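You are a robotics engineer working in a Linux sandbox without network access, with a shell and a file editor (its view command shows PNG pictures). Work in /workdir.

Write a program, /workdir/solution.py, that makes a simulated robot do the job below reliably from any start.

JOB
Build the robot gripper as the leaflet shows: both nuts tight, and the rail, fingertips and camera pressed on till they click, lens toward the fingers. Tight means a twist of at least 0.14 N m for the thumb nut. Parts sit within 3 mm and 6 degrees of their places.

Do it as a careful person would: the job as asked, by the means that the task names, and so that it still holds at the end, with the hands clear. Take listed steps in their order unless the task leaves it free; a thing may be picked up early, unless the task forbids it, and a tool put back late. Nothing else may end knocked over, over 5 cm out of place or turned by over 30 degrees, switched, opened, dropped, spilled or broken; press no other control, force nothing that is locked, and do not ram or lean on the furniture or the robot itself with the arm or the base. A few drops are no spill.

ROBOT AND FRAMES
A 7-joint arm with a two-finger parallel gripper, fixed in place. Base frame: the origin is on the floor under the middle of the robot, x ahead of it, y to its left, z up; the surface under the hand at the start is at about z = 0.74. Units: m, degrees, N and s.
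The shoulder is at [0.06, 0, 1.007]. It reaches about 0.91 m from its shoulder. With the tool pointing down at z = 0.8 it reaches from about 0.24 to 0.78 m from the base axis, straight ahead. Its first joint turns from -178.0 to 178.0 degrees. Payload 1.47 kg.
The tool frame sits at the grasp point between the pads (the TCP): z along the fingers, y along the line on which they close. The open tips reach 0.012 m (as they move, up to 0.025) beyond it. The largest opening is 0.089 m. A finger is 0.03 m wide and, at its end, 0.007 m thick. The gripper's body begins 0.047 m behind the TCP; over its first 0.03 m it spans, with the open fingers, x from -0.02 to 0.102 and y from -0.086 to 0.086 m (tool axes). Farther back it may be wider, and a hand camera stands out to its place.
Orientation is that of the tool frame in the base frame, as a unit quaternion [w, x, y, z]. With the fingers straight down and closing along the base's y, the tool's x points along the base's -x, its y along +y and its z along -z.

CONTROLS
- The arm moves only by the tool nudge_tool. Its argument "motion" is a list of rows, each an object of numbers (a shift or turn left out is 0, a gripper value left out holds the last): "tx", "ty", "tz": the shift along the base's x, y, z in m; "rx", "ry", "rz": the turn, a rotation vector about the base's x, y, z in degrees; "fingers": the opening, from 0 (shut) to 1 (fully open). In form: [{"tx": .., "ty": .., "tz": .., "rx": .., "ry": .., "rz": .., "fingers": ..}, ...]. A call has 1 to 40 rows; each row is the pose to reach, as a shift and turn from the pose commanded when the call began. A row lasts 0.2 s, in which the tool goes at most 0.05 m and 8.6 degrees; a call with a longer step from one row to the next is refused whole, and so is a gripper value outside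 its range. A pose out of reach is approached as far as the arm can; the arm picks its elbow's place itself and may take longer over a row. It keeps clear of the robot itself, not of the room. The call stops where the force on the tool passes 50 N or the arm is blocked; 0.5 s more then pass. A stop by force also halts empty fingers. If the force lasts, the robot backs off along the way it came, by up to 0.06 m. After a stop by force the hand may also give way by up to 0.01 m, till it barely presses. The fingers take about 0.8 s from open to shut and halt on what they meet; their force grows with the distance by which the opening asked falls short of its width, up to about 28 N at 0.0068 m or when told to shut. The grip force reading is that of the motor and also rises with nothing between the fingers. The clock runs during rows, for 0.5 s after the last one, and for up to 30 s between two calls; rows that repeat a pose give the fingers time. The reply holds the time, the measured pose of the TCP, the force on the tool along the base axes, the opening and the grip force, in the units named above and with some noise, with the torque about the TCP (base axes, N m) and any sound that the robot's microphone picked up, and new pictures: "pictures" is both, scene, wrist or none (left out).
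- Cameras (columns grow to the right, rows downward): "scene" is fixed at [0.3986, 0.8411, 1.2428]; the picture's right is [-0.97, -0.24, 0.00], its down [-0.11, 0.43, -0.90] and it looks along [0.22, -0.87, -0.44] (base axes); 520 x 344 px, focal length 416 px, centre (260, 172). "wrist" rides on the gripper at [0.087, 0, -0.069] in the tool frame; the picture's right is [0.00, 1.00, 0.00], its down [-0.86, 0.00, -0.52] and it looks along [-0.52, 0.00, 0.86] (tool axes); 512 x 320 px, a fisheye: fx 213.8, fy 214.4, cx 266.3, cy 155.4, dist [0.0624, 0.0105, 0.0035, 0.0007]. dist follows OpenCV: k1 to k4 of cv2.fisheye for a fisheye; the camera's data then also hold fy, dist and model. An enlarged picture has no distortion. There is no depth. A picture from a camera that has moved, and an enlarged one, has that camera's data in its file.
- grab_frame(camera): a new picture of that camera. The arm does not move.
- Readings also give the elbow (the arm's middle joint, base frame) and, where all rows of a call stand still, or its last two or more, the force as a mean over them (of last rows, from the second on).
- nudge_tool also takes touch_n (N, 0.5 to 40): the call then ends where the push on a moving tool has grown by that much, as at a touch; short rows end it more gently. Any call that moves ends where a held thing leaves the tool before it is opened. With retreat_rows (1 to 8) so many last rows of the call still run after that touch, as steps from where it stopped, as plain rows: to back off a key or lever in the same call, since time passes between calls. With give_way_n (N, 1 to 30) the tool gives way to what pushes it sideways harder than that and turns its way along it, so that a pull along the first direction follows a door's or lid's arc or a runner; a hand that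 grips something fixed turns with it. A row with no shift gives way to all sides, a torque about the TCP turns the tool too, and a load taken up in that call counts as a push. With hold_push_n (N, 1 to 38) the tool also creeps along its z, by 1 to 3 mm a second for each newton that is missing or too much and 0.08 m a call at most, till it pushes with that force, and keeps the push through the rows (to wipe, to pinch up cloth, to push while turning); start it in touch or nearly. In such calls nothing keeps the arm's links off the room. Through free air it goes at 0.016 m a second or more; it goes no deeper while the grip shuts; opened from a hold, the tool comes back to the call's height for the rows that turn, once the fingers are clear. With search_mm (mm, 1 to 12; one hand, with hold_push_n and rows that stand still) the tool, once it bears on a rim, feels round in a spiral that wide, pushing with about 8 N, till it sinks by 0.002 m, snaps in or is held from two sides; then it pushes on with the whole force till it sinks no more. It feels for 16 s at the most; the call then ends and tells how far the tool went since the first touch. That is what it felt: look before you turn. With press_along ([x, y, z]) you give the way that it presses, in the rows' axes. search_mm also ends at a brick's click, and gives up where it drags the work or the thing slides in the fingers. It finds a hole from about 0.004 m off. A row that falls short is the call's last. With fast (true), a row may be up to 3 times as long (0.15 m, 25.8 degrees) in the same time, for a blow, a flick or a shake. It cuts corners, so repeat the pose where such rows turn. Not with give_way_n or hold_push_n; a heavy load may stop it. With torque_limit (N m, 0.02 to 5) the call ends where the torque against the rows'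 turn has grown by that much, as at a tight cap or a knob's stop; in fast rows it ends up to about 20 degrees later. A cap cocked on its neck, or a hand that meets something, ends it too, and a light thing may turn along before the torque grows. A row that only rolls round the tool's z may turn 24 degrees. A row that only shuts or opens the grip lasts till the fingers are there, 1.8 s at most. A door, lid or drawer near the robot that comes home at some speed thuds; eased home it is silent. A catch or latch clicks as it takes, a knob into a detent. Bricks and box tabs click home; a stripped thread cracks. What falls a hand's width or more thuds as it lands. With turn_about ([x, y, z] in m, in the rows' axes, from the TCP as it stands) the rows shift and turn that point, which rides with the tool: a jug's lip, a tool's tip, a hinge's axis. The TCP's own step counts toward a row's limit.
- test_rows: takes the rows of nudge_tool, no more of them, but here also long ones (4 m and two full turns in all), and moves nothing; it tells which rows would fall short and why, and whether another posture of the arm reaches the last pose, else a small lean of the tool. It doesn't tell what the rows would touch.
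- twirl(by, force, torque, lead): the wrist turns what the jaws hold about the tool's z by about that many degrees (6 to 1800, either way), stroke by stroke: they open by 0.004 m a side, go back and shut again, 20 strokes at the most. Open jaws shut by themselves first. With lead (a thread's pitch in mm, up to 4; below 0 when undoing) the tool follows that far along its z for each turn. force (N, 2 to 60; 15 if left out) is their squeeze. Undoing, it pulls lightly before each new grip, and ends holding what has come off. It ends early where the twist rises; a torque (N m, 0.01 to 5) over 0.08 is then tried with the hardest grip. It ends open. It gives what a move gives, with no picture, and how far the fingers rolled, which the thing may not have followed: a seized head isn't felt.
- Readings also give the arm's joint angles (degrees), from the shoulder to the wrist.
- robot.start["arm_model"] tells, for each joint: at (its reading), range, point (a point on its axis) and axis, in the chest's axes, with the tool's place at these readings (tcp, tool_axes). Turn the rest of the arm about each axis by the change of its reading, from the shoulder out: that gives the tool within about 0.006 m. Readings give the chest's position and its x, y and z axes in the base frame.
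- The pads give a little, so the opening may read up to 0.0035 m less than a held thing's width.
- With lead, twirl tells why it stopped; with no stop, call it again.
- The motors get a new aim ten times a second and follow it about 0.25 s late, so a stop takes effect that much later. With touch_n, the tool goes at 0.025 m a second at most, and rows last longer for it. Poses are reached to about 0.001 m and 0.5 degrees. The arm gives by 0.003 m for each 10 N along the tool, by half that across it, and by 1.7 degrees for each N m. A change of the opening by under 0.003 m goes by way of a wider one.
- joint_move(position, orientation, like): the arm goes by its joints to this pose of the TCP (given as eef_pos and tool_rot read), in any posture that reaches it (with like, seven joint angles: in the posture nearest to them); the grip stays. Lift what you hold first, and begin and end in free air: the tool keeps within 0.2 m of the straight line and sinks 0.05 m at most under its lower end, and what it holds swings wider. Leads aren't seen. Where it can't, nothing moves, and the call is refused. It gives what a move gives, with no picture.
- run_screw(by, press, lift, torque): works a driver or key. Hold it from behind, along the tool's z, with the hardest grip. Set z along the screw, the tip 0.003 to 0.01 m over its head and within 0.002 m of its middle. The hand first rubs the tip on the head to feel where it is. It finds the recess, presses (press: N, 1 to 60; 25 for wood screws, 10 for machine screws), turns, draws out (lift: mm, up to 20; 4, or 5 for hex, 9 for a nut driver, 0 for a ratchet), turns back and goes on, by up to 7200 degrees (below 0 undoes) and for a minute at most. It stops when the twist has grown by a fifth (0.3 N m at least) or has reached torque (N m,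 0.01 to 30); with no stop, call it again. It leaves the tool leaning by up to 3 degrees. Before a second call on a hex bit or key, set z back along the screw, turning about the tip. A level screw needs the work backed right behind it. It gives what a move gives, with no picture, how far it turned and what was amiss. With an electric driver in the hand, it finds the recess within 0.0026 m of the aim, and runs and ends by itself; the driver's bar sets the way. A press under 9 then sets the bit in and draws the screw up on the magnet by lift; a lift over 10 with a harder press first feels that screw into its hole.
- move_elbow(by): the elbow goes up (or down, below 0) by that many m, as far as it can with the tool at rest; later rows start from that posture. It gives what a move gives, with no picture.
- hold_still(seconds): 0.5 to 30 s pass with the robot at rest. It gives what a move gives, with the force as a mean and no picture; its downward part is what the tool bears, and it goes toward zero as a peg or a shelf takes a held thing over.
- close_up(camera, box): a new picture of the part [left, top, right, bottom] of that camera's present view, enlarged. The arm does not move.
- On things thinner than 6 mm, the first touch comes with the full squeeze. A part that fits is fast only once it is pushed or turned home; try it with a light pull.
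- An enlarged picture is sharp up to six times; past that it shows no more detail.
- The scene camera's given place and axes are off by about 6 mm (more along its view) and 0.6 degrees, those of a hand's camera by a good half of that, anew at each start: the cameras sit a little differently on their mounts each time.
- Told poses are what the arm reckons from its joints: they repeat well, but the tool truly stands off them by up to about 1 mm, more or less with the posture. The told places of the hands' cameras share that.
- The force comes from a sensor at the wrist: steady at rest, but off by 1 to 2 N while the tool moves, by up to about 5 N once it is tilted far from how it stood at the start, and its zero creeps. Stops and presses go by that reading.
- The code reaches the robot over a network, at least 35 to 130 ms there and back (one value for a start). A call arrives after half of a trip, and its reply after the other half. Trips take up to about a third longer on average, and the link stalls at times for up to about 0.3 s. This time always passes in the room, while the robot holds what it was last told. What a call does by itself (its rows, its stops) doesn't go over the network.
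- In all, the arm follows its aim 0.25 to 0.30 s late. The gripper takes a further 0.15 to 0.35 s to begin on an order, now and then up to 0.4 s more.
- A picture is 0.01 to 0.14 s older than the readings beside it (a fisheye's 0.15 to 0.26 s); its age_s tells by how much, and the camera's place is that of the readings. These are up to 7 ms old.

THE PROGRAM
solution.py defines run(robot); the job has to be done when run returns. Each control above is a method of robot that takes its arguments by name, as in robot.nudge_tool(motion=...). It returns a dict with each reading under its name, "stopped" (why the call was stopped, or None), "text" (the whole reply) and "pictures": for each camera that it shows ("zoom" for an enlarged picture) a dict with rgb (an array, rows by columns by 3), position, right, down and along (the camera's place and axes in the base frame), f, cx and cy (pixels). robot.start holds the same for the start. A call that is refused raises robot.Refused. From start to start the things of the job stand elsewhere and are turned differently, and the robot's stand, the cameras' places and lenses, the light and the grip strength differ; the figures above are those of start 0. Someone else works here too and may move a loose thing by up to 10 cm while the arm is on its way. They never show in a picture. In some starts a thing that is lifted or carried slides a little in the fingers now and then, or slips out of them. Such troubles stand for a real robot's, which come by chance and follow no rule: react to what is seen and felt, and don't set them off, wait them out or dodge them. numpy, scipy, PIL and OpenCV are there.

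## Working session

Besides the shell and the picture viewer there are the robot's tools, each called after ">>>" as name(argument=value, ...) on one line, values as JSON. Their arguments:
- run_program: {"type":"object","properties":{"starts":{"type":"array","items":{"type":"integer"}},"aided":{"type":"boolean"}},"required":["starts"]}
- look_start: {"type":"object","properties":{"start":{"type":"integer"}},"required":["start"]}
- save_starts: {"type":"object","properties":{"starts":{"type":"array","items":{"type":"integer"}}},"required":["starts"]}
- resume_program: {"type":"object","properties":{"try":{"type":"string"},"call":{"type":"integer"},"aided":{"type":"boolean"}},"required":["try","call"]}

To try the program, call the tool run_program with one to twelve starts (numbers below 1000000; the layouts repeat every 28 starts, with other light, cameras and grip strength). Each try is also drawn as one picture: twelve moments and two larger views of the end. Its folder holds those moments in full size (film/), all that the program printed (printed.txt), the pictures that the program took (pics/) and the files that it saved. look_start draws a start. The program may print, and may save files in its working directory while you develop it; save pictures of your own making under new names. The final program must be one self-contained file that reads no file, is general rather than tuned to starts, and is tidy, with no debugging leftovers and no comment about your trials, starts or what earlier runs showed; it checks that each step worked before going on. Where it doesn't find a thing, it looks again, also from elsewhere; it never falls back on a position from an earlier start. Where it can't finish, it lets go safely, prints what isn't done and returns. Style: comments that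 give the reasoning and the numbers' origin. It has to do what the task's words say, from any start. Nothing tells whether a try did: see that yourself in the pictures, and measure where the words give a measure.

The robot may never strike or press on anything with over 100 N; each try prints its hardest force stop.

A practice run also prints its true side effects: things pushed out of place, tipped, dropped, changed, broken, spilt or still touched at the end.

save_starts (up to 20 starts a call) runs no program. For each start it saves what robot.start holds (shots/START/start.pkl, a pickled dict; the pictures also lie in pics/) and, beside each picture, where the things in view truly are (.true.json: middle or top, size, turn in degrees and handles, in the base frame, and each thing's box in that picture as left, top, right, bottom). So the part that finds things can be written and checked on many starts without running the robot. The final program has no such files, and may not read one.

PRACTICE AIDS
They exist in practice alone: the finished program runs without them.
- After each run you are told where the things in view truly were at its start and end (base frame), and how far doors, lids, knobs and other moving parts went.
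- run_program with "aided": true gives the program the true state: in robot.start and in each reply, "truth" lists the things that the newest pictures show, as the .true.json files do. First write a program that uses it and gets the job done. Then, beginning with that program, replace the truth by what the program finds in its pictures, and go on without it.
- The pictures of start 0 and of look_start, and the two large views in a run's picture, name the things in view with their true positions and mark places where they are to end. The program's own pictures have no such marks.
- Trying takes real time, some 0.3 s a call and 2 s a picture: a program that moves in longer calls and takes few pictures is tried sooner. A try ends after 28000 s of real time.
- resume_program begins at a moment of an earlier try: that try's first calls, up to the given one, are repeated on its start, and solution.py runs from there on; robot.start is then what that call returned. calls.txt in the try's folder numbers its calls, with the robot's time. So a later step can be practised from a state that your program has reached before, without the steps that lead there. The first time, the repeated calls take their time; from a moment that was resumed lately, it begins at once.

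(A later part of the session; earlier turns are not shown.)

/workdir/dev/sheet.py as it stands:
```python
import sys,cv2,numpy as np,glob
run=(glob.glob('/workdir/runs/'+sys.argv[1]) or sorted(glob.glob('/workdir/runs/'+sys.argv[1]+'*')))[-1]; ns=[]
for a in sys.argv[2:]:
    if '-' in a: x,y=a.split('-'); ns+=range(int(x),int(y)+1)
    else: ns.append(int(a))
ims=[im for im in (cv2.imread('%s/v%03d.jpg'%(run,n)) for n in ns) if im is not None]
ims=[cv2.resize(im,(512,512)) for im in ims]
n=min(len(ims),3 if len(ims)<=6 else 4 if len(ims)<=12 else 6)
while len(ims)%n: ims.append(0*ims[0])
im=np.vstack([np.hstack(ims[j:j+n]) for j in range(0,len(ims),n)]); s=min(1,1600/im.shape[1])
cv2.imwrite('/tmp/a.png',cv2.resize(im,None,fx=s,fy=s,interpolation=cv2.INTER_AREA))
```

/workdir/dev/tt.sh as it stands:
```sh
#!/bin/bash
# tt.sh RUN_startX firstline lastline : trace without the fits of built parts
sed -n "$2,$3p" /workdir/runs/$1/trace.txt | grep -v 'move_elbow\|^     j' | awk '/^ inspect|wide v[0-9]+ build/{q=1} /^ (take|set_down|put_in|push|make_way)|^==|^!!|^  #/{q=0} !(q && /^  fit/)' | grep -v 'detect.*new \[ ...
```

```bash
cd /workdir && cat src/m_work.py src/n_work.py src/o_build.py
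```

```text
# ---------------------------------------------------------------------------
# Taking parts and setting them down
# ---------------------------------------------------------------------------

# How much lower (mm) a carried part may hang: if it slides unnoticed, and once its hold is in doubt.
SLIDE, SWING = 12, 40


class Handler:
    """Moves single parts about the table."""

    def __init__(self, robot):
        self.arm = Arm(robot)
        self.scene = Scene(self.arm, robot.start['pictures'])

    def approach(self, thing, tool, gap):
        """Hover, see where the part truly is, and bring the fingers to it. Returns the tool's pose aimed at."""
        arm, planned = self.arm, thing.pose
        self.scene.travel(tool @ at(z=-HOVER), gap)
        self.scene.locate(thing)
        if apart(thing.kind, planned, thing.pose) > 0.005 or angle_between(planned, thing.pose) > 6:
            raise Surprise(f'the {thing.kind.name} lies otherwise than it seemed')
        tool = thing.pose @ inverse(planned) @ tool
        arm.creep([tool @ at(z=-40), tool], 4, 4)
        if math.dist(arm.tool[:3, 3], tool[:3, 3]) > 0.002:
            self.back_out(gap)
            raise Trouble(f'the fingers stopped short of the {thing.kind.name}')
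        return tool

    def back_out(self, gap):
        self.arm.grip(gap)
        self.arm.follow([self.arm.tool @ at(z=-35)], pace=0.5)

    def take(self, move):
        arm, thing = self.arm, move.thing
        tool = self.approach(thing, move.tool, move.opening)
        arm.grip(0)
        # The pads give, so the gap may read up to 3.5 mm less than the width.
        if not -0.004 < arm.gap - move.width < 0.002:
            self.back_out(move.opening)
            raise Trouble(f'the fingers did not close on the {thing.kind.name}')
        # The pads centre the part and square it up; within their plane it stays as it lay.
        off = inverse(arm.tool) @ tool
        thing.hold = pose(turn('y', math.degrees(rotvec(off[:3, :3])[1])), off[:3, 3] * (1, 0, 1)) @ move.hold
        thing.width, thing.sag, self.scene.held = arm.gap, SLIDE, thing
        aside = way_out(self.scene, thing)
        if aside is not None:
            arm.creep([raised(arm.tool, 2), raised(shifted(arm.tool, aside), 2)], 5, 2)
        # What stands in a slot or socket comes out straight up, and slowly.
        sunk = -self.scene.relief().above(thing.corners, 1)
        if sunk > 0.003 and arm.creep([shifted(arm.tool, (min(sunk, 0.03) + 0.003) * UP)], 15):
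            self.scene.check_hold()
            self.let_go()
            raise Trouble(f'the {thing.kind.name} is stuck')
        self.scene.check_hold()

    def held_corners(self):
        held = self.scene.held
        return apply(self.arm.tool @ held.hold, held.kind.corners)

    def measure_hold(self, view):
        """See how the part sits in the fingers.

        One picture tells its distance only to 1 or 2 mm, so its depth in the fingers is left as the arm found it,
        unless the edges show a slide. An upright hand takes a part truly to 0.5 mm, so there only a slide counts
        that shows across the line of sight.
        """
        arm, thing = self.arm, self.scene.held
        others = self.scene.around(thing)
        frame, group = arm.tool @ at(z=tip_reach(arm.gap) / MM - 8), [(thing.kind, thing.pose)]
        firm = fit([view], group, frame, (1, 0.2, 0.1, 0.2, 0.6, 0.3), (3, *FINE), others)
        loose = (3, 0.2, 3, 0.4, 6, 0.6)
        slid = wide_fit([view], group, frame, loose, others)
        if slid.share < 0.8:
            # A long slide is beyond that fit's reach. It goes down along the pads.
            drop = pose(at=-SLIDE * MM * unit(UP - frame[2, 1] * frame[:3, 1]))
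            low = wide_fit([view], [(thing.kind, drop @ thing.pose)], frame, loose, others)
            if low.share > slid.share + 0.15:
                slid = low._replace(motion=low.motion @ drop)
        differ = np.linalg.norm(apply(firm.motion, thing.corners) - apply(slid.motion, thing.corners), axis=1).mean()
        margin = -0.01 if differ > 1.8 * MM and slid.borne > 45 else 0.1
        across = np.cross(apply(slid.motion, thing.corners) - thing.corners, unit(thing.corners - view.eye))
        shown = lean_of(arm.tool) > 15 or np.linalg.norm(across, axis=1).mean() > MM
        result = slid if shown and slid.share > firm.share + margin else firm
        if max(firm.share, slid.share) < SEEN:
            raise Trouble(f'the {thing.kind.name} does not sit in the fingers as it should')
        thing.hold = inverse(arm.tool) @ result.motion @ thing.pose

    def let_go(self):
        thing = self.scene.held
        thing.pose, self.scene.held = self.arm.tool @ thing.hold, None
        self.back_out(thing.width + PLAY)

    def set_down(self, place, brace=None, look=True):
        """Put the held part on the table. One that is to be braced comes down 5 mm short and is slid to its wall."""
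        scene, arm, thing = self.scene, self.arm, self.scene.held
        short = np.zeros(3) if brace is None else 0.005 * brace
        place = shifted(place, -short)
        tool, width = place @ inverse(thing.hold), round(thing.width, 3)
        scene.travel(raised(tool, 12 + thing.sag - min(0, scene.relief().spare(tool[None], width, width)[0]) / MM))
        if look:
            self.measure_hold(arm.look(self.held_corners(), 130))
            tool = place @ inverse(thing.hold)
        if not arm.creep([pose(tool[:3, :3], (*tool[:2, 3], arm.aim[2])), raised(tool, 3)], 3, 2):
            arm.creep([raised(tool, -15)], 2, 0.6)
        scene.check_hold()
        if look and arm.tool[2, 3] - tool[2, 3] > 0.006:
            scene.blocked.append(np.r_[place[:2, 3], TABLE_Z])
            raise Trouble(f'the {thing.kind.name} met something where it was to be set down')
        if brace is not None:
            arm.creep([raised(arm.tool, 1), raised(shifted(arm.tool, 1.7 * short), 1)], 2, 0.5)
            arm.creep([raised(arm.tool, -5)], 2, 0.5)
        self.let_go()
        thing.pose, thing.doubt, thing.staged = shifted(place, short), LEVEL if brace is None else PROPPED, True
        if not look:
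            scene.lose(thing)

    def put_aside(self):
        """Free the hand after some trouble. If the part's hold is in doubt, it is set down by touch and sought anew."""
        scene = self.scene
        scene.held.sag = SWING
        try:
            self.set_down(plan_rest(scene, scene.held))
        except Trouble as trouble:
            print(f'While setting a part down: {trouble}.')
            if scene.held:
                self.set_down(plan_rest(scene, scene.held), look=False)

    def push(self, push):
        """Slide a part along with the shut fingers. It may turn or tumble as it goes, so it is then sought anew."""
        arm, thing = self.arm, push.thing
        # Should the part need another push, this one wasn't good enough.
        self.scene.failed[thing.kind].append(inverse(thing.pose) @ push.tool)
        tool = self.approach(thing, push.tool, 0)
        if push.on_top:
            # The arm gives 0.3 mm a newton, so 1.5 mm past the touch it bears with about 5 N.
            arm.creep([raised(tool, -11)], 2, 0.6)
            tool = raised(arm.tool, -1.5)
            arm.follow([tool], pace=0.05)
        arm.creep([shifted(tool, push.way)], 10 if push.on_top else 5, 2.5)
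        thing.pose = shifted(thing.pose, arm.tool[:3, 3] - tool[:3, 3])
        self.scene.lose(thing)
        clear = raised(arm.tool, 3) if push.on_top else shifted(arm.tool, -0.003 * unit(push.way))
        arm.follow([clear, clear @ at(z=-40), raised(clear @ at(z=-40), 50)], pace=0.4)


# ---------------------------------------------------------------------------
# The work: where its parts are, and whether they are all still home
# ---------------------------------------------------------------------------

# The stacks that bear on a catch, from the top down: one at each end of the rail, and the camera.
STACKS = [['first fingertip', 'first finger', 'first slider'], ['second fingertip', 'second finger', 'second slider'],
          ['camera']]


class Inspector(Handler):
    """Keeps track of what is built."""

    def __init__(self, robot):
        super().__init__(robot)
        # The parts in their seats by their steps' names, and the catches that would not be heard to take again.
        self.built, self.given_up = {}, 0

    def poses(self):
        """Where each step's part is or will be."""
        poses = {name: thing.pose for name, thing in self.built.items()}
        for step in STEPS:
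            poses.setdefault(step.name, seat_of(step, poses))
        return poses

    def seat(self, step):
        return seat_of(step, self.poses())

    def sits(self, thing, step):
        """Whether a part is in a step's seat, or a nut on its stud.

        A link needs its slider within 1.2 mm. Most parts can't be at their seat's height and within 5 mm of it
        unless they are in it, and the top ones rock by nearly as much with what they sit on.
        """
        seat = self.seat(step)
        off = thing.middle - apply(seat, thing.kind.centre)
        return (math.hypot(*off[:2]) < {SLIDER: 1.2, LINK: 2, NUT: 2}.get(thing.kind, 5) * MM
                and abs(off[2]) < (0.011 if thing.kind is NUT else 0.002)
                and min(angle_between(thing.pose @ twin, seat) for twin in thing.kind.twins) < 9)

    def add(self, thing, step):
        if step.kind is CAMERA:
            self.built['post'].pose = self.seat(STEP_NAMED['post']) @ POST_SAG
        thing.pose, thing.built = self.seat(step), True
        self.built[step.name] = thing

    def remove(self, name):
        thing = self.built.pop(name)
        thing.built, thing.doubt = False, TILTED
        return thing

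    def measure_part(self, view, name):
        """Find a seated part within its slack, from where it was last seen or else from the middle of its seat."""
        thing = self.built[name]
        x, y, tilt, spin = SLACK[thing.kind]
        best = None
        for start in [thing.pose] + [self.seat(step) for step in STEPS if step.name == name]:
            if best is None or best.share < 0.8:
                result = fit([view], [(thing.kind, start)], start, (x, y, 0.02, tilt, tilt, spin), (2.5, *FINE),
                             self.scene.around(thing))
                if best is None or result.evidence > best.evidence + 2:
                    best, found = result, result.motion @ start
        if best.share > SEEN and best.borne > 15:
            thing.pose = found
        return best

    def measure_work(self, view, about, doubt=2):
        """Find the work as a whole, within doubt (mm), flat on the table. True if the picture bears it out."""
        built = list(self.built.values())
        before = [(thing.kind, thing.pose) for thing in built]
        frame = pose(self.built['foot'].pose[:3, :3], about)
        doubts = (doubt, doubt, 0.5, 0.01, 0.01, 0.35 * doubt)
        result = wide_fit([view], before, frame, doubts, self.scene.around(*built))
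        # The work's height is known better than the camera's, which may be off by 1.5 mm.
        motion = shifted(result.motion, view.level(apply(result.motion, about), about[2]))
        for thing in built:
            thing.pose = motion @ thing.pose
        # Parts that sit loosely may each have shifted by a millimetre, which spoils the fit of the whole.
        fits = [result] if result.share > 0.75 else [self.measure_part(view, name) for name in self.built]
        if sum(result.borne for result in fits) > SEEN * sum(result.expected for result in fits):
            return True
        for thing, (_, T) in zip(built, before):
            thing.pose = T
        return False

    def miss_work(self):
        """The work does not show where it should. A bare foot may have been moved by someone, and is sought anew."""
        if len(self.built) == 1:
            self.scene.lose(self.remove('foot'))
        raise Trouble('the work is not where it was')

    def view_seat(self, step):
        """Take a picture of a seat and of what the hand holds, and measure the work and the seat's hosts in it."""
        seat = self.seat(step)
        corners = [apply(seat, step.kind.corners), *([self.held_corners()] if self.scene.held else [])]
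        view = self.arm.look(np.vstack(corners), 160)
        found = self.measure_work(view, seat[:3, 3])
        if self.scene.held:
            self.measure_hold(view)
        if not found:
            self.miss_work()
        for name in hosts_of(step.name):
            self.measure_part(view, name)
        return view

    def inspect(self, names, from_here=False):
        """Look at built parts till each has been seen in its seat, or bearing one that is. The others count as lost."""
        from_here = not self.mend() and from_here
        unseen, found = set(names), False
        corners = np.vstack([self.built[name].corners for name in names])
        here = [self.arm.look(corners, 160)] if from_here else []
        # The camera stands out along the tool's x, so the fingers keep 30 mm to the other side.
        for view in itertools.chain(here, self.scene.go_round(corners, corners[:, 2].max(), -30, (60, 100, 140))):
            if self.measure_work(view, corners.mean(0), 2 if from_here else 5):
                found = True
                for name in [name for name in self.built if name in unseen]:
                    result = self.measure_part(view, name)
                    if result.share > SEEN and result.borne > 15:
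                        unseen -= bearers_of(name)
                if not unseen:
                    return
        if not found:
            self.miss_work()
        for name in unseen - {'foot'}:
            self.scene.lose(self.remove(name))
        raise Trouble('not to be seen in place: ' + ', '.join(sorted(unseen)))

    def open_catches(self):
        sounds = self.arm.sounds
        return sum(thing.kind in CLICKING for thing in self.built.values()) - sounds.count('snap') + sounds.count('pop')

    def mend(self):
        """Press home whatever has come off its catch. True if there was any.

        A rail that was levered off takes again as soon as it lies level, so light presses come first.
        """
        if self.open_catches() <= self.given_up:
            return False
        scene, arm, poses = self.scene, self.arm, self.poses()
        yaws = heading(poses['foot'][:3, 0]) + np.array([0, 180])
        for push, stack in itertools.product((5, 8, 12), STACKS[:2 + ('camera' in self.built)]):
            name = next((name for name in stack if name in self.built), stack[-1])
            corners = apply(poses[name], STEP_NAMED[name].kind.corners)
            top = corners[corners[:, 2] > corners[:, 2].max() - 0.003].mean(0)
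            tool = scene.poised(top + 0.015 * UP, 0, yaws)
            if tool is not None and self.open_catches() > self.given_up:
                scene.travel(tool, 0)
                arm.creep([raised(tool, -45)], push, 0.7)
                arm.follow([raised(tool, 10)], pace=0.3)
        self.given_up = max(0, self.open_catches())
        return True


# ---------------------------------------------------------------------------
# Building
# ---------------------------------------------------------------------------

# The nuts must take 0.14 N m; the rest is for what the wrist's sensor and side loads add.
TWIST = 0.2
# A nut sinks 8 mm in 6.5 turns.
PITCH = 1.25
# Places to try round the one that a picture gives: in mm along the line of sight, where it errs most, and across it.
PECKS = [(0, 0), (0, 0), (0.7, 0), (-0.7, 0), (0, 0.5), (0, -0.5), (1.4, 0), (-1.4, 0), (0, 0)]
# The moves, regrasps included, after which a step is given up.
PATIENCE = 16


class Builder(Inspector):
    """Puts the parts in, step by step."""

    def line_up(self, step, twin):
        """Bring the held part just over its seat. Returns the tool's pose that has it seated."""
        scene, arm, thing = self.scene, self.arm, self.scene.held
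        for _ in range(4):
            middle = apply(thing.hold, thing.kind.centre)
            self.view_seat(step)
            if math.dist(middle, apply(thing.hold, thing.kind.centre)) > 0.01:
                raise Surprise(f'the {thing.kind.name} slid too far in the fingers to be pressed home')
            tool = self.seat(step) @ twin @ inverse(thing.hold)
            width = round(thing.width, 3)
            if strain(tool[None])[0] == np.inf or scene.relief().spare(tool[None], width, width + PLAY)[0] < -0.3 * MM:
                raise Trouble(f'as the {thing.kind.name} is held, the hand has no room at its seat')
            if step.kind is NUT and (lean_of(tool) > 2 or np.linalg.norm(thing.hold[:2, 3]) > 0.0015):
                raise Trouble('the nut is held off the axis that it is to turn about')
            off = arm.tool[:3, 3] - raised(tool, step.depth + 9)[:3, 3]
            far = math.hypot(*off[:2]) > 0.003 or off[2] > 0.008 or angle_between(arm.tool, tool) > 3
            arm.follow([raised(tool, step.depth + 9)] + [raised(tool, step.depth + 5)] * (not far), pace=0.3)
            scene.check_hold()
            if not far:
                return tool
        raise Trouble(f'the {thing.kind.name} will not line up with its seat')

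    def lower(self, tool, touch, pace):
        """Go down to the pose that has the held part seated, or to a touch. Returns the height that is left."""
        self.arm.creep([raised(tool, -4)], touch, pace)
        self.scene.check_hold()
        return self.arm.tool[2, 3] - tool[2, 3]

    def peck(self, step, tool):
        """Find a finger's way into its socket by light touches; a spiral's push would lever the rail off its catch.

        A leaning hand knows the peg's distance to a few millimetres only. But once the peg stands on the rim
        its height is known, and a picture then shows just where it is.
        """
        scene, arm, thing = self.scene, self.arm, self.scene.held
        for along, across in PECKS:
            height = self.lower(tool, 3, 0.9)
            if height < 0.55 * step.depth * MM:
                if height > 0.003:
                    self.lower(tool, 5, 0.6)
                return True
            view, seat = self.view_seat(step), self.seat(step)
            others, held = scene.around(), thing.pose
            result = fit([view], [(FINGER_PEG, held)], held, (1.5, 1.5, 1.5, 0.01, 0.01, 0.01), FINE, others)
            held = result.motion @ held
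            end = view.onto(view.project(held[:3, 3]), seat[2, 3] + step.depth * MM)
            aside = turn('z', heading(end - view.eye)) @ (along, across, 0) * MM
            tool = shifted(seat @ inverse(pose(held[:3, :3], end)) @ arm.tool, aside)
            arm.follow([raised(arm.tool, 3), raised(tool, step.depth + 3)], pace=0.1)
        return False

    def insert(self, step, twin, reach):
        """Lower the held part into its seat, feeling for it up to reach (mm) aside. True if it is home."""
        scene, arm = self.scene, self.arm
        tool, heard = self.line_up(step, twin), len(arm.sounds)
        if step.kind is FINGER:
            return self.peck(step, tool)
        # A nut goes 2 mm over the stud's end and meets the thread 5.7 mm above its seat.
        tool, depth = (raised(tool, 5.7), 3.5) if step.kind is NUT else (tool, step.depth)
        # With the hand upright, the arm finds a seat's height to about 1 mm.
        if self.lower(tool, 4, 1.25) > min(2.5, 0.4 * depth) * MM and 'snap' not in arm.sounds[heard:]:
            arm.feel(12 if step.kind in CLICKING else 9, reach)
            scene.check_hold()
        if step.kind in CLICKING:
            # A press far out on the rail levers it off its catch from about 20 N on, so it grows by steps.
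            for push in (8, 12, 16, 20):
                if 'snap' not in arm.sounds[heard:] and arm.tool[2, 3] - tool[2, 3] < 0.006:
                    arm.creep([raised(arm.tool, -12)], push, 0.6)
            return 'snap' in arm.sounds[heard:]
        if abs(arm.tool[2, 3] - tool[2, 3]) > min(4.5, 0.4 * depth) * MM:
            return False
        if step.kind is SLIDER:
            # It drops into the channel anywhere along the rail, but its link needs it within 1 mm.
            along = self.seat(step)[:3, 0]
            off = (tool[:3, 3] - arm.tool[:3, 3]) @ along
            if abs(off) > 0.6 * MM:
                arm.creep([raised(shifted(arm.tool, off * along), 0.3)], 3, 0.6)
        return True

    def withdraw(self, step):
        """Lift the held part till it is clear of its seat. After a press the arm first has to give up its lead."""
        arm = self.arm
        for _ in range(4):
            lift = self.seat(step)[2, 3] + (step.depth + 9) * MM - self.held_corners()[:, 2].min()
            if lift > 0.002:
                arm.creep([shifted(arm.tool, lift * UP)], 20)
                self.scene.check_hold()

    def put_in(self, step, twin):
        thing = self.scene.held
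        self.scene.travel(raised(self.seat(step) @ twin @ inverse(thing.hold), step.depth + 15 + SLIDE))
        for reach in (3, 4, 5):
            if self.insert(step, twin, reach):
                return
            self.withdraw(step)
        raise Trouble(f'the {thing.kind.name} does not go in')

    def screw(self, step):
        """Run the nut that stands on its stud down and tighten it."""
        scene, arm, nut = self.scene, self.arm, self.scene.held
        nut.pose, scene.held = arm.tool @ nut.hold, None
        for _ in range(7):
            bound = 'twist' in str(arm.call('twirl', by=1800, force=20, torque=TWIST, lead=PITCH)['stopped'])
            view, seat = self.view_seat(step), self.seat(step)
            start = shifted(seat, max(0, (arm.tool @ nut.hold)[2, 3] - seat[2, 3]) * UP)
            result = wide_fit([view], [(NUT, start)], start, (0.2, 0.2, 3, 0.1, 0.1, 0.01), scene.around(nut))
            if result.share < SEEN or arm.gap < nut.width:
                scene.lose(nut)
                break
            nut.pose = result.motion @ start
            height = nut.pose[2, 3] - seat[2, 3]
            if bound and height < 0.0015:
                return self.back_out(nut.width + PLAY)
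            if bound:
                # A nut that binds before it is down sits cocked on the thread, and rights itself when turned back.
                arm.call('twirl', by=-360, force=20, lead=-PITCH)
            # The fingers follow the thread blindly, so they are put back in their place on the nut.
            arm.creep([pose(arm.tool[:3, :3], seat[:3, 3] + (height + abs(nut.hold[2, 3])) * UP)], 3, 1)
        self.back_out(nut.width + PLAY)
        raise Trouble('the nut does not come tight')

    def carry_out(self, step, move):
        """Make a planned move. After trouble that the grasp may be to blame for, the next grasp is another one."""
        thing = move.thing
        on_stud = step.kind is NUT and self.sits(thing, step)
        try:
            self.take(move)
            if move.stop is not None:
                return self.set_down(move.stop, move.brace, look=not move.aslant)
            if not on_stud:
                self.put_in(step, move.twin)
        except Surprise:
            raise
        except Trouble:
            self.scene.failed[thing.kind].append(inverse(move.hold))
            raise
        if step.kind is NUT:
            self.screw(step)
        else:
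            self.let_go()
        self.add(thing, step)
        if step.kind is not NUT:
            self.inspect([step.name], from_here=True)

    def early_move(self, thing):
        """A move to a stop for a part whose turn has not come, or None."""
        step = [step for step in STEPS if step.kind is thing.kind][-1]
        return plan_move(self.scene, thing, self.seat(step), step.lean, ahead=self.ahead(step))

    def ahead(self, step):
        """The shapes still to be built before this step."""
        poses = self.poses()
        earlier = itertools.takewhile(lambda other: other is not step, STEPS)
        return [(other.kind, poses[other.name]) for other in earlier if other.name not in self.built]

    def make_way(self, step, thing):
        """For a part that has no way to its seat: tip it over, move what is in the way, push it, or clear a lane."""
        scene = self.scene
        lane = thing.middle + 0.06 * unit((SHOULDER - thing.middle) * (1, 1, 0))
        near = sorted((other for other in scene.loose() if other is not thing and math.dist(other.middle, lane) < 0.22),
                      key=lambda other: np.linalg.norm(other.corners - lane, axis=1).min())[:5]
        barred = not can_take(thing, scene.relief(thing))

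        def plans():
            yield plan_tip(scene, thing, self.seat(step), step.lean)
            if barred:
                yield from (self.early_move(other) for other in near if can_take(thing, scene.relief(thing, other)))
            yield plan_push(scene, thing)
            yield from (self.early_move(other) for other in near if not other.staged)

        plan = next(filter(None, plans()), None)
        if plan is None:
            raise Trouble(f'there is no way to take the {thing.kind.name}')
        return self.push(plan) if isinstance(plan, Push) else self.carry_out(step, plan)

    def fetch_early(self):
        """Move a part that the growing work would put out of reach. True if there was one."""
        scene = self.scene
        for step in STEPS[5:]:
            for thing in scene.loose(step.kind):
                fixed = [shape for shape in scene.shapes(thing) if not shape[0].grips]
                if not can_take(thing, Relief(fixed + self.ahead(step), scene.table)):
                    move = self.early_move(thing)
                    if move:
                        self.carry_out(step, move)
                    else:
                        self.make_way(step, thing)
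                    return True
        return False

    def advance(self, step, tries):
        """One move toward a step. Each earlier try makes one more regrasp less welcome."""
        scene, parts = self.scene, self.scene.loose(step.kind)
        if not parts:
            raise Trouble(f'no {step.kind.name} is to be found')
        seated = [thing for thing in parts if self.sits(thing, step)]
        if seated and step.kind is not NUT:
            return self.add(seated[0], step)
        if step.kind is LINK and tries and not self.sits(self.built[step.host], STEP_NAMED[step.host]):
            self.remove(step.host)
            raise Trouble('the slider is out of its place')
        if step is STEPS[0] and tries < 6 and self.fetch_early():
            return
        moves = [plan_move(scene, thing, self.seat(step), step.lean, min(tries, 2)) for thing in seated or parts]
        if not any(moves):
            return self.make_way(step, parts[tries % len(parts)])
        self.carry_out(step, min(filter(None, moves), key=lambda move: move.cost))

    def find_missing(self, step):
        """Look for whatever was lost, and for the step's part if none is at hand."""
        scene = self.scene
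        if scene.lost or not scene.of(FOOT) or (step and not scene.loose(step.kind) and not scene.held):
            scene.search()
        if not scene.of(FOOT):
            raise Trouble('the foot is not to be found')
        if 'foot' not in self.built:
            foot = self.built['foot'] = scene.of(FOOT)[0]
            # The foot is the same both ways round. With the post on the far side, the arm needn't reach over it.
            foot.pose = foot.pose @ at(yaw=180 * (foot.pose[:3, 1] @ (foot.middle - SHOULDER) < 0))
            foot.built = True

    def steps_left(self):
        return [step for step in STEPS if step.name not in self.built]

    def build(self):
        """Work on the first step that isn't done. After any trouble, and at the end, the whole work is looked over."""
        tries, troubled = collections.Counter(), False
        while True:
            step = next(iter(self.steps_left()), None)
            name = step.name if step else 'last look'
            if tries[name] == PATIENCE:
                return False
            try:
                self.find_missing(step)
                if self.scene.held:
                    self.put_aside()
                    self.find_missing(step)
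                if troubled or not step:
                    # The nuts were felt to be tight, and the rail hides them.
                    self.inspect([name for name, thing in self.built.items() if thing.kind is not NUT])
                    troubled = False
                if not step:
                    return True
                self.advance(step, tries[name])
            except (Trouble, ValueError) as trouble:
                print(f'At the {name}: {trouble}.')
                troubled = True
            tries[name] += 1

    def finish(self):
        """Free the hand and take it well clear of the work."""
        if self.scene.held:
            self.put_aside()
        bearing = np.clip(self.arm.numbers()[0], -45, 45)
        self.scene.travel(from_polar((bearing, 0.3, 1.05, 0, 0, 0)), FULL_GAP)


def run(robot):
    builder, checked = Builder(robot), False
    try:
        builder.scene.survey()
        checked = builder.build()
        builder.finish()
    except (Trouble, ValueError) as trouble:
        print(f'Stopped: {trouble}.')
    left = [step.name for step in builder.steps_left()]
    left += ['pressing home a catch that let go'] * (builder.open_catches() > 0) + ['the last look'] * (not checked)
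    print('Not done: ' + ', '.join(left) + '.' if left else 'The gripper is built.')
```

```bash
cd /workdir && W=200 dev/tt.sh 023_start92 400 560
```

```text
== first fingertip try 0 (call 232) cpu 45
 take fingertip cost0.2 w18 lean0 tcp[0 0 40.7]
 #233 t718 10r d[198.2 10.2 -93.5] f0.30 -> went[197.9 10.1 -94.3] z834.7 F[0.4 0.2 -0.1] gap26.7
 wide v70 fingertip: share 1.00 n108 d[-1.4 0.6 -0] r[0 0 -0.1]
 #235 t721 14r d[1.3 -1 -54.8] touch_n=4 -> went[1.2 -1.6 -53.7] z781.0 F[0.6 0.3 -0.3] gap26.7
 #236 t722 1r d[0 0 0] f0.00 -> went[0 0.2 0.1] z781.1 F[0.2 0.5 0] gap17.5
 put_in first fingertip 
 #237 t725 10r d[-149.6 -123.6 183.6] -> went[-148.9 -123.7 183.2] z964.3 F[0.7 0.2 -0.7] gap17.5
 wide v71 build: share 0.68 n572 d[0 -0.8 -0.4] r[0 0 0.1]
 wide v71 fingertip: share 1.00 n49 d[-0.8 0.1 0] r[0 0.7 0.7]
 #239 t727 2r d[0.5 0.6 -18.2] -> went[-0.1 1.1 -18.7] z945.6 F[0.3 0.3 -0.3] gap17.5
 wide v72 build: share 0.87 n650 d[-0.3 -0.1 -0] r[0 0 0.1]
 wide v72 fingertip: share 1.00 n48 d[-0.3 -0.1 0.5] r[0 0 0.2]
 #241 t728 2r d[-0.5 0.5 -3.7] -> went[-0.7 0.6 -3.1] z942.5 F[0.3 0.3 -0.6] gap17.5
 #242 t732 22r d[0.1 -0.1 -27] touch_n=4 -> went[0.5 0 -17.6] z924.9 F[0.9 0.5 0] gap17.5 STOP row 17: touch
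 #243 t735 3r d[0 0 0] push=12 search_mm=3 -> went[1.2 0.3 -5.7] z919.2 F[0 0.1 1.4] gap17.5 STOP row 3: SANK {'since': [0.0004, -0.0002, -0.0046], 'heard': 'snap'}
 #244 t737 1r d[0 0 0] f0.30 -> went[0 -0.3 -1.4] z917.8 F[0.6 0.7 -0.7] gap26.7
 #245 t738 3r d[0.5 0.1 33.9] -> went[0.9 -0.1 35.1] z952.9 F[0.6 0.2 -0.4] gap26.7
 inspect first fingertip
 wide v73 build: share 0.78 n812 d[-0.2 -0.2 -0.1] r[0 0 0.1]
== second fingertip try 0 (call 246) cpu 50
 take fingertip cost1.0 w18 lean5 tcp[0 2.25 41.41]
 #248 t745 17r d[-42.4 -83.7 -116.3] f0.30 -> went[-41.8 -83.6 -116.4] z836.1 F[0.8 1 -0.7] gap26.7
 wide v74 fingertip: share 1.00 n108 d[-0.3 -1.1 -0] r[0 0 0.3]
 #250 t748 14r d[2.3 3.9 -54.8] touch_n=4 -> went[1.8 4.1 -54.5] z781.6 F[0.8 0.6 -0.1] gap26.7
 #251 t750 1r d[0 0 0] f0.00 -> went[-0.1 -0.2 -0.1] z781.5 F[0.7 0.3 -0.2] gap17.5
 put_in second fingertip 
 #252 t754 21r d[37.6 194.2 182.8] -> went[32.3 191.2 182.8] z964.3 F[0.1 0.1 -0.6] gap0.0 STOP row 21: the held thing left the tool {'heard': 'thud'}
!! At the second fingertip: the fingertip left the fingers. (call 252)
 #254 t758 7r d[-111.4 -32 13.3] f1.00 -> went[-111.5 -31.8 13.9] z978.6 F[1.1 1.2 -1] gap88.7
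 #256 t760 6r d[123.7 40.1 -0.1] f1.00 -> went[123.7 40.2 -0.4] z978.2 F[0.6 0.7 -1] gap88.7
 #259 t762 6r d[21 -7.7 63.3] f1.00 -> went[21.3 -7.6 63.7] z1042.0 F[0.7 0.6 -0.5] gap88.7
 #262 t767 14r d[-34.9 -35.3 -0.2] f1.00 -> went[-35.3 -35.5 -0.5] z1041.3 F[0.7 0.3 -0.4] gap88.7
 #264 t772 21r d[-0.4 70 0.1] f1.00 -> went[0.1 70.7 -0.5] z1040.8 F[0.4 0.4 -0.6] gap88.7
 #267 t776 14r d[-34.9 -35.7 0.7] f1.00 -> went[-34.7 -36.2 0.7] z1041.6 F[0.5 0.3 -0.8] gap88.7
 examine fingertip reach 0.11 v77-80: share 0.83 at [536.24 114.39 764.75] up [1 0 0] flat
 inspect all
 #270 t795 21r d[10.6 -55.2 -59.8] f1.00 -> went[10.2 -55.4 -59.9] z981.9 F[0.6 0.4 -0.2] gap88.7
 wide v81 build: share 0.81 n1194 d[0.1 0.1 -0.2] r[0 0 -0.1]
== second fingertip try 1 (call 271) cpu 66
 take fingertip cost18.0 w32 lean10 tcp[20.15 15.74 15.75]
 #273 t800 7r d[-33.2 6.2 -143.2] f0.46 -> went[-33 6.8 -143.4] z838.9 F[0.4 0.6 -0.4] gap40.8
 wide v82 fingertip: share 0.97 n42 d[0.3 1.4 0] r[0 0 0.1]
 #275 t804 14r d[10.9 0.5 -54.1] touch_n=4 -> went[10.2 0.2 -54.4] z784.5 F[0.4 0.1 -1] gap40.8
 #276 t805 1r d[0 0 0] f0.00 -> went[0.1 0.1 0.9] z785.4 F[0.4 0.4 -0.9] gap32.0
 #277 t808 12r d[-0.3 0.2 33.5] touch_n=15 -> went[0.1 -0.1 33.1] z818.5 F[-0.9 0.9 -1.7] gap32.0
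 set_down 
 #279 t812 9r d[-117.5 10.3 -24.9] -> went[-117.7 10.4 -24.7] z793.7 F[0.1 0.6 -0.9] gap32.0
 fit v83 fingertip: share 0.99 n75 d[-0.2 0 -0] r[-0.1 0.3 0.1]
 wide v83 fingertip: share 0.99 n75 d[-0.2 0 -0.1] r[-0.1 0.2 0.1]
 #281 t814 11r d[0.3 -0.1 -21] touch_n=3 -> went[0.7 -0.2 -21.2] z772.5 F[0.4 0.7 -1.1] gap32.0
 #282 t816 30r d[-0.1 0 -18] touch_n=2 -> went[-0.8 0.2 -3.1] z769.4 F[-0.1 1.1 0.5] gap32.0 STOP row 8: touch
 #283 t818 1r d[0 0 0] f0.46 -> went[0.8 -0.6 -0.2] z769.2 F[0.3 0.6 -0.9] gap41.3
 #284 t819 3r d[-5.3 0.9 34.3] -> went[-5.4 1.9 35.1] z804.3 F[0.2 0.5 -1.2] gap41.3
== second fingertip try 2 (call 284) cpu 68
 take fingertip cost13.1 w24 lean55 tcp[19.85 0 33.64]
 #286 t825 16r d[8.2 -66.2 -3.8] f0.37 -> went[8.3 -66.9 -4.6] z799.5 F[3.2 3.3 -2.5] gap33.3
 wide v84 fingertip: share 0.99 n109 d[-0.2 0.6 -0] r[0 0 -0.3]
 #288 t828 14r d[9.6 44.4 -31.4] touch_n=4 -> went[9.8 45.3 -31.5] z768.0 F[3.6 2.9 -2] gap33.3
 #289 t830 1r d[0 0 0] f0.00 -> went[-0.7 -1.1 0.5] z768.5 F[3.2 3.2 -2.6] gap24.0
 set_down 
 #290 t834 18r d[7 36.8 29.9] -> went[7.9 37.5 29.5] z798.0 F[-1 -1.1 -0.9] gap24.0
 fit v85 fingertip: share 1.00 n60 d[0.8 0.1 0] r[0.3 0.1 -0.4]
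 wide v85 fingertip: share 1.00 n60 d[0.7 0.1 0] r[0.5 0 -0.4]
 #292 t837 11r d[-0.4 -0.6 -20.4] touch_n=3 -> went[-1 -0.6 -20.4] z777.6 F[-0.7 -1.1 -1] gap24.0
 #293 t839 30r d[0 0 -17.9] touch_n=2 -> went[-0.1 0.2 -2.5] z775.1 F[-1.2 -0.7 -0.7] gap24.0 STOP row 7: touch
 #294 t840 1r d[0 0 0] f0.37 -> went[0 0 0] z775.1 F[-1.1 -0.6 -1] gap33.3
 #295 t841 3r d[3.9 19.9 28.6] -> went[4.6 20.1 29.3] z804.4 F[-0.6 -0.8 -0.9] gap33.3
== second fingertip try 3 (call 295) cpu 69
 take fingertip cost-1.8 w18 lean0 tcp[0 0 40.7]
 #296 t846 15r d[-7.5 -38.8 31.9] f0.30 -> went[-8.5 -39.6 31.1] z835.5 F[0.6 0.4 -0.5] gap27.2
 wide v86 fingertip: share 1.00 n108 d[0.3 0 -0] r[0 0 -1.5]
 #298 t850 14r d[-0.1 0.2 -55] touch_n=4 -> went[0.6 0.2 -54.7] z780.8 F[0.5 0.3 -0.4] gap27.2
 #299 t851 1r d[0 0 0] f0.00 -> went[-0.1 0 -0.1] z780.7 F[0.6 0.4 -0.3] gap17.5
 put_in second fingertip 
 #300 t854 10r d[154.7 44.8 182.7] -> went[154.3 45.2 182.4] z963.1 F[0.5 0.4 -1] gap17.5
 wide v87 build: share 0.48 n382 d[0.1 -0.5 -0.6] r[0 0 0.2]
 wide v87 fingertip: share 1.00 n48 d[-0.2 0.1 0.1] r[-0.1 1 0.4]
!! At the second fingertip: the work is not where it was. (call 301)
 put_aside 
 set_down 
 #302 t857 10r d[-133.9 35.7 -130.5] -> went[-133.9 35.6 -130.5] z832.6 F[0.4 0.5 -0.5] gap0.0 STOP row 10: the held thing left the tool {'heard': 'thud'}
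!! While setting a part down: the fingertip left the fingers. (call 302)
 #303 t860 7r d[-16.7 9.6 145.4] f1.00 -> went[-16.8 9.7 144.8] z977.4 F[0.6 1.1 -1.2] gap88.7
 detect(1 scans): new ['fingertip r0.45 z756 up[0 0 1]']; missing []
```

```bash
cd /workdir && W=200 dev/tt.sh 023_start92 560 745 | cut -c1-170 | head -150; python dev/sheet.py 023_start92 87-95 3
```

```text
 detect(1 scans): new ['fingertip r0.45 z756 up[0 0 1]']; missing []
 #305 t862 6r d[106 -77.7 19.2] f1.00 -> went[106.4 -77.9 19.3] z996.7 F[0.3 0.8 -0.5] gap88.7
 #307 t865 14r d[-34.9 -35.2 0.1] f1.00 -> went[-35.2 -35.1 0.2] z996.9 F[0.4 0.5 -0.4] gap88.7
 #309 t870 21r d[-0.4 70 0] f1.00 -> went[-0.4 69.8 0.1] z997.0 F[0.5 0.6 -0.5] gap88.7
 #311 t874 14r d[-34.8 -35.2 0] f1.00 -> went[-34.7 -34.4 0.6] z997.6 F[0.3 0.3 -0.4] gap88.7
 examine fingertip reach 0.04 v89-92: share 0.94 at [495.15 131.41 755.75] up [0 0 -1] flat
 inspect all
 #313 t884 21r d[85 -25.9 -15.1] f1.00 -> went[85.4 -27 -15.2] z982.4 F[0.5 0.8 -0.2] gap88.7
 wide v93 build: share 0.59 n875 d[0.5 -0.2 -0.4] r[0 0 -0.1]
 #315 t888 14r d[29.7 30.3 -0.1] f1.00 -> went[29 31.2 -0.3] z982.1 F[0.5 0.7 -0.4] gap88.7
 wide v94 build: share 0.67 n963 d[-0.4 0 -0.2] r[0 0 0.1]
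 #317 t894 21r d[0.5 -60.1 -0] f1.00 -> went[0.7 -60.6 -0.2] z981.9 F[0.2 0.5 -0.7] gap88.7
 wide v95 build: share 0.76 n1123 d[0.3 -0.2 -0.3] r[0 0 -0.2]
 #319 t898 14r d[29.9 30.2 0] f1.00 -> went[29.7 30.8 -0.1] z981.8 F[0 0.4 -0.4] gap88.7
 wide v96 build: share 0.69 n1014 d[-0.6 0.3 -0.3] r[0 0 -0]
!! At the second fingertip: not to be seen in place: first link, second link. (call 320)
 #321 t903 22r d[-133.9 -19.3 -4] f1.00 -> went[-133.5 -20.1 -4.1] z977.7 F[0.3 0.7 -1.2] gap88.7
 detect(1 scans): new ['link r0.56 z760 up[0 0 1]']; missing ['link']
 #323 t906 7r d[175.7 -2.5 19.3] f1.00 -> went[175.3 -1.8 19] z996.7 F[0.3 0.1 -1.2] gap88.7
 #325 t909 12r d[-34.8 -35.2 0.1] f1.00 -> went[-35 -35.7 0.8] z997.5 F[0.3 0.3 -0.2] gap88.7
 #327 t914 21r d[-0.1 70.1 -0.1] f1.00 -> went[-0.4 70.4 -0.6] z996.9 F[0 0.3 -0.6] gap88.7
 #330 t918 14r d[-34.7 -35.1 -0.2] f1.00 -> went[-34.5 -34.7 -0.5] z996.9 F[0.2 0.3 -0.8] gap88.7
 examine link reach 0.04 v98-101: share 0.86 at [596.14 83.66 814.53] up [0.11 -0.03 0.99] tilted
 #333 t931 22r d[30.2 -26.9 -19.2] f1.00 -> went[30.3 -27 -19] z978.2 F[-0.1 0.8 -0.7] gap88.7
 #335 t933 6r d[16.3 27.8 19.1] f1.00 -> went[16.3 28.6 19] z997.2 F[0 0.5 -0.3] gap88.7
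 #338 t937 12r d[-34.8 -35.6 0.2] f1.00 -> went[-34.6 -35.8 0] z997.0 F[0.2 0.2 -0.3] gap88.7
 #340 t942 21r d[-0.3 70.1 0] f1.00 -> went[0.1 69.7 0.4] z997.4 F[0 -0.4 -0.6] gap88.7
 #343 t947 14r d[-35.3 -34.7 -0.3] f1.00 -> went[-35.7 -34.7 -0.5] z997.0 F[0.1 0.2 -0.5] gap88.7
 examine link reach 0.11 v103-106: share 0.87 at [566.62 125.69 815.92] up [0.01 -0.02 -1] tilted
 inspect all
 #346 t958 21r d[-8.6 21.2 -14.8] f1.00 -> went[-8.6 21.3 -15.3] z981.7 F[0.1 0.1 -0.7] gap88.7
 wide v107 build: share 0.82 n985 d[0.2 -0.2 -0.3] r[0 0 0.2]
== first link try 1 (call 347) cpu 95
 make_way first link link
 take fingertip cost23.7 w18 lean55 tcp[0 20.01 1.74]
 #349 t970 15r d[-86.2 78.5 -180.5] f0.30 -> went[-86.6 78.6 -179.9] z801.9 F[-1.1 -0.3 -2.8] gap26.7
 wide v108 fingertip: share 0.96 n135 d[0.6 0.7 0] r[0 0 -0.1]
 #351 t974 14r d[26.6 -37.2 -31.7] touch_n=4 -> went[26.8 -37.5 -32.6] z769.3 F[-1.5 -0.2 -2.5] gap26.7
 #352 t975 1r d[0 0 0] f0.00 -> went[0.1 0.2 0.5] z769.8 F[-1.6 -0.5 -2.7] gap17.5
 set_down 
 #354 t982 30r d[-69.2 -14.3 26.1] -> went[-69.1 -13.6 26.7] z796.5 F[-1 -1.1 -1.6] gap17.5
 fit v109 fingertip: share 0.79 n53 d[1.2 0.1 0.1] r[0.1 0.5 -0.2]
 wide v109 fingertip: share 0.93 n61 d[0.1 0.1 1.5] r[0.2 -0.6 -0.3]
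 #356 t985 11r d[-0.4 0.4 -19.7] touch_n=3 -> went[-0.5 0 -20.4] z776.1 F[-0.9 -0.6 -1.4] gap17.5
 #357 t987 30r d[0 0 -17.9] touch_n=2 -> went[0.2 -0.3 -3] z773.1 F[-1.2 -0.6 -1.2] gap17.5 STOP row 7: touch
 #358 t989 1r d[0 0 0] f0.30 -> went[0 0 0] z773.1 F[-1.3 -0.8 -1.3] gap26.7
 #359 t990 3r d[-6.4 18.6 28.9] -> went[-6.7 18.6 29.3] z802.4 F[-0.9 -0.8 -1.8] gap26.7
== first link try 2 (call 359) cpu 102
 make_way first link link
 take camera cost3.4 w42 lean0 tcp[0 0 33.92]
 #361 t1011 25r d[149.6 -263 26.7] f0.57 -> went[149.4 -262.8 26.2] z828.4 F[-0.3 0.1 -0.5] gap50.8
 wide v110 camera: share 0.88 n126 d[-0.2 0.1 -0] r[0 0 -0.2]
 #363 t1014 14r d[0.3 0 -54.9] touch_n=4 -> went[0.6 0.3 -54.4] z774.0 F[-0.1 0.2 -0.3] gap50.8
 #364 t1016 1r d[0 0 0] f0.00 -> went[-0.1 0 -0.2] z773.8 F[0 0.4 -0.3] gap42.0
 set_down 
 #365 t1019 12r d[3.8 30.3 23.9] -> went[4.2 30.4 23.7] z797.5 F[0.2 0.2 -0.9] gap42.0
 fit v111 camera: share 0.75 n85 d[0.1 -0.1 0.1] r[0 -0.4 -0.2]
 wide v111 camera: share 0.92 n113 d[-1.2 0 1.8] r[0.2 0.4 0.1]
 #367 t1022 11r d[-0.4 -0.1 -20.8] touch_n=3 -> went[-0.8 -0.2 -20.3] z777.2 F[0.3 -0.1 -0.8] gap42.0
 #368 t1024 31r d[0 0 -18.1] touch_n=2 -> went[0 -0.7 -3.2] z774.0 F[0.3 0.1 -0.3] gap42.0 STOP row 8: touch
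 #369 t1025 1r d[0 0 0] f0.57 -> went[0 0 -0.1] z773.9 F[0.3 0.3 -0.1] gap51.2
 #370 t1026 3r d[-0.3 -0.1 34.9] -> went[-0.3 0.5 35.2] z809.1 F[0.1 0 -1.1] gap51.2
== first link try 3 (call 370) cpu 117
 make_way first link link
```

View /tmp/a.png

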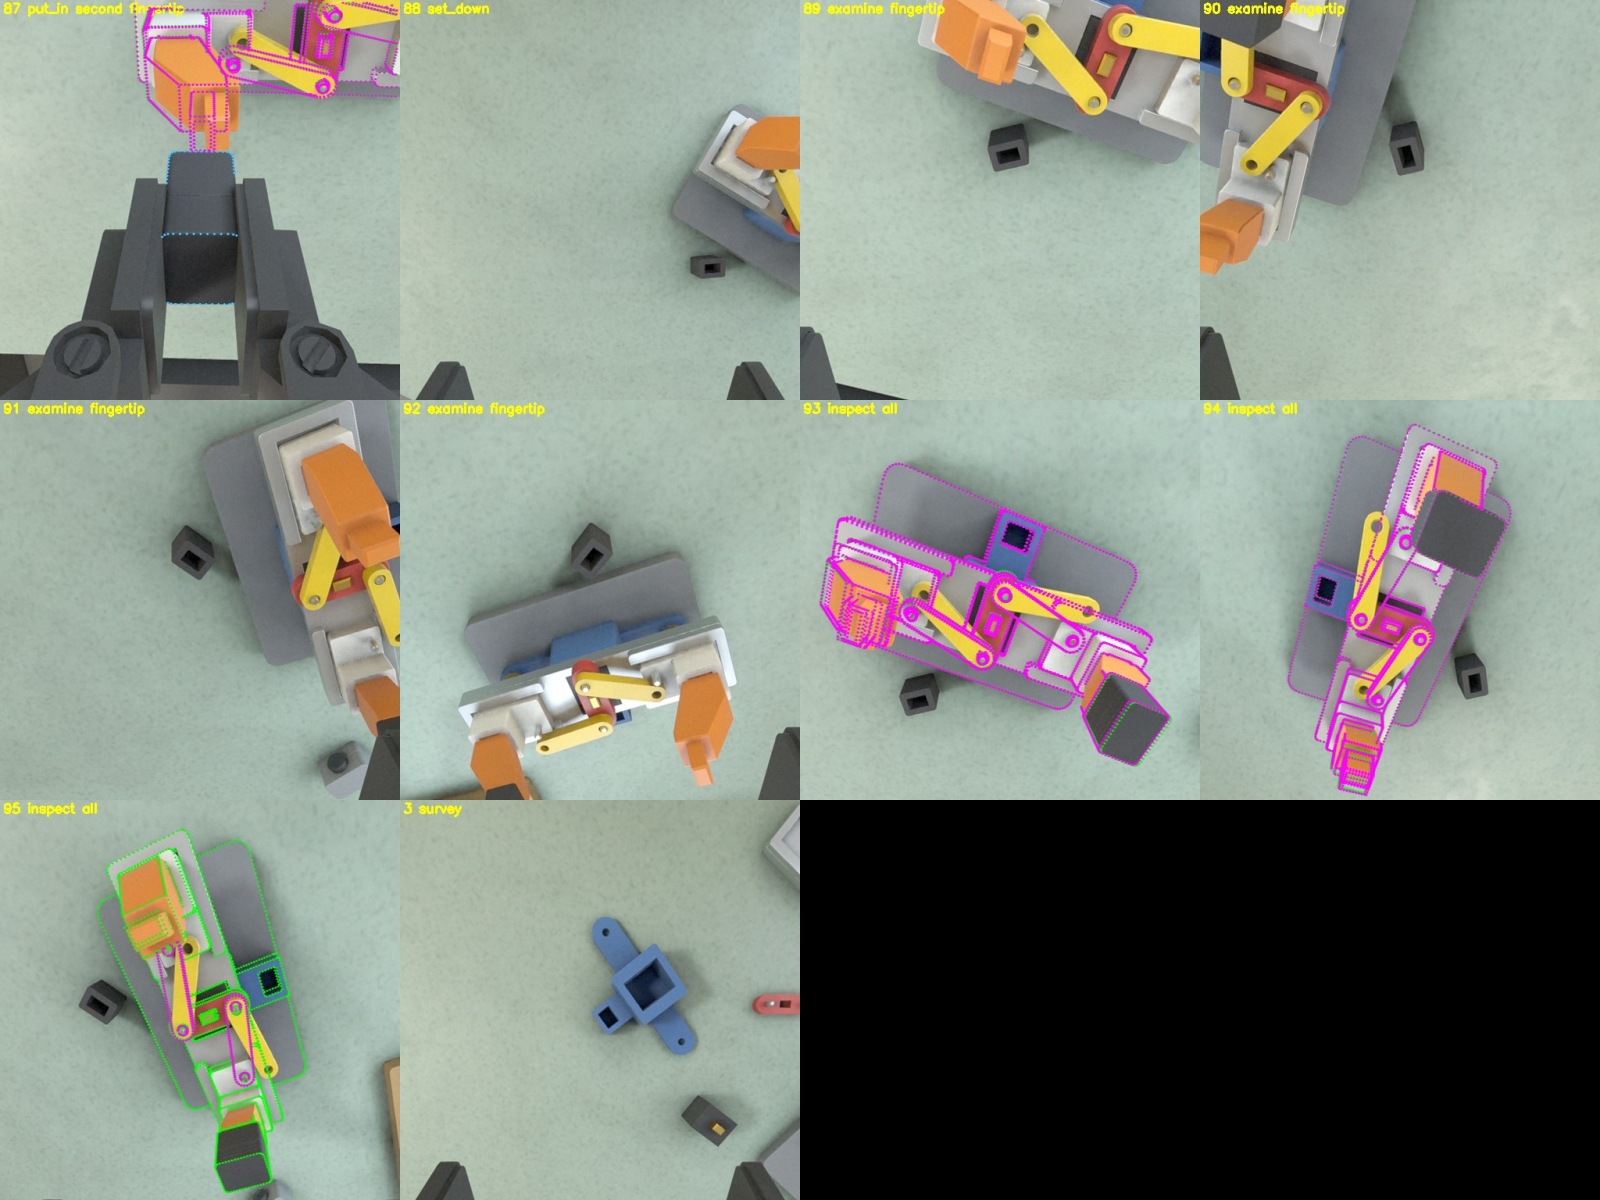

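```bash
cd /workdir && python dev/sheet.py 023_start92 68-69 72-73 75-81 87
```

```text
(no output)
```

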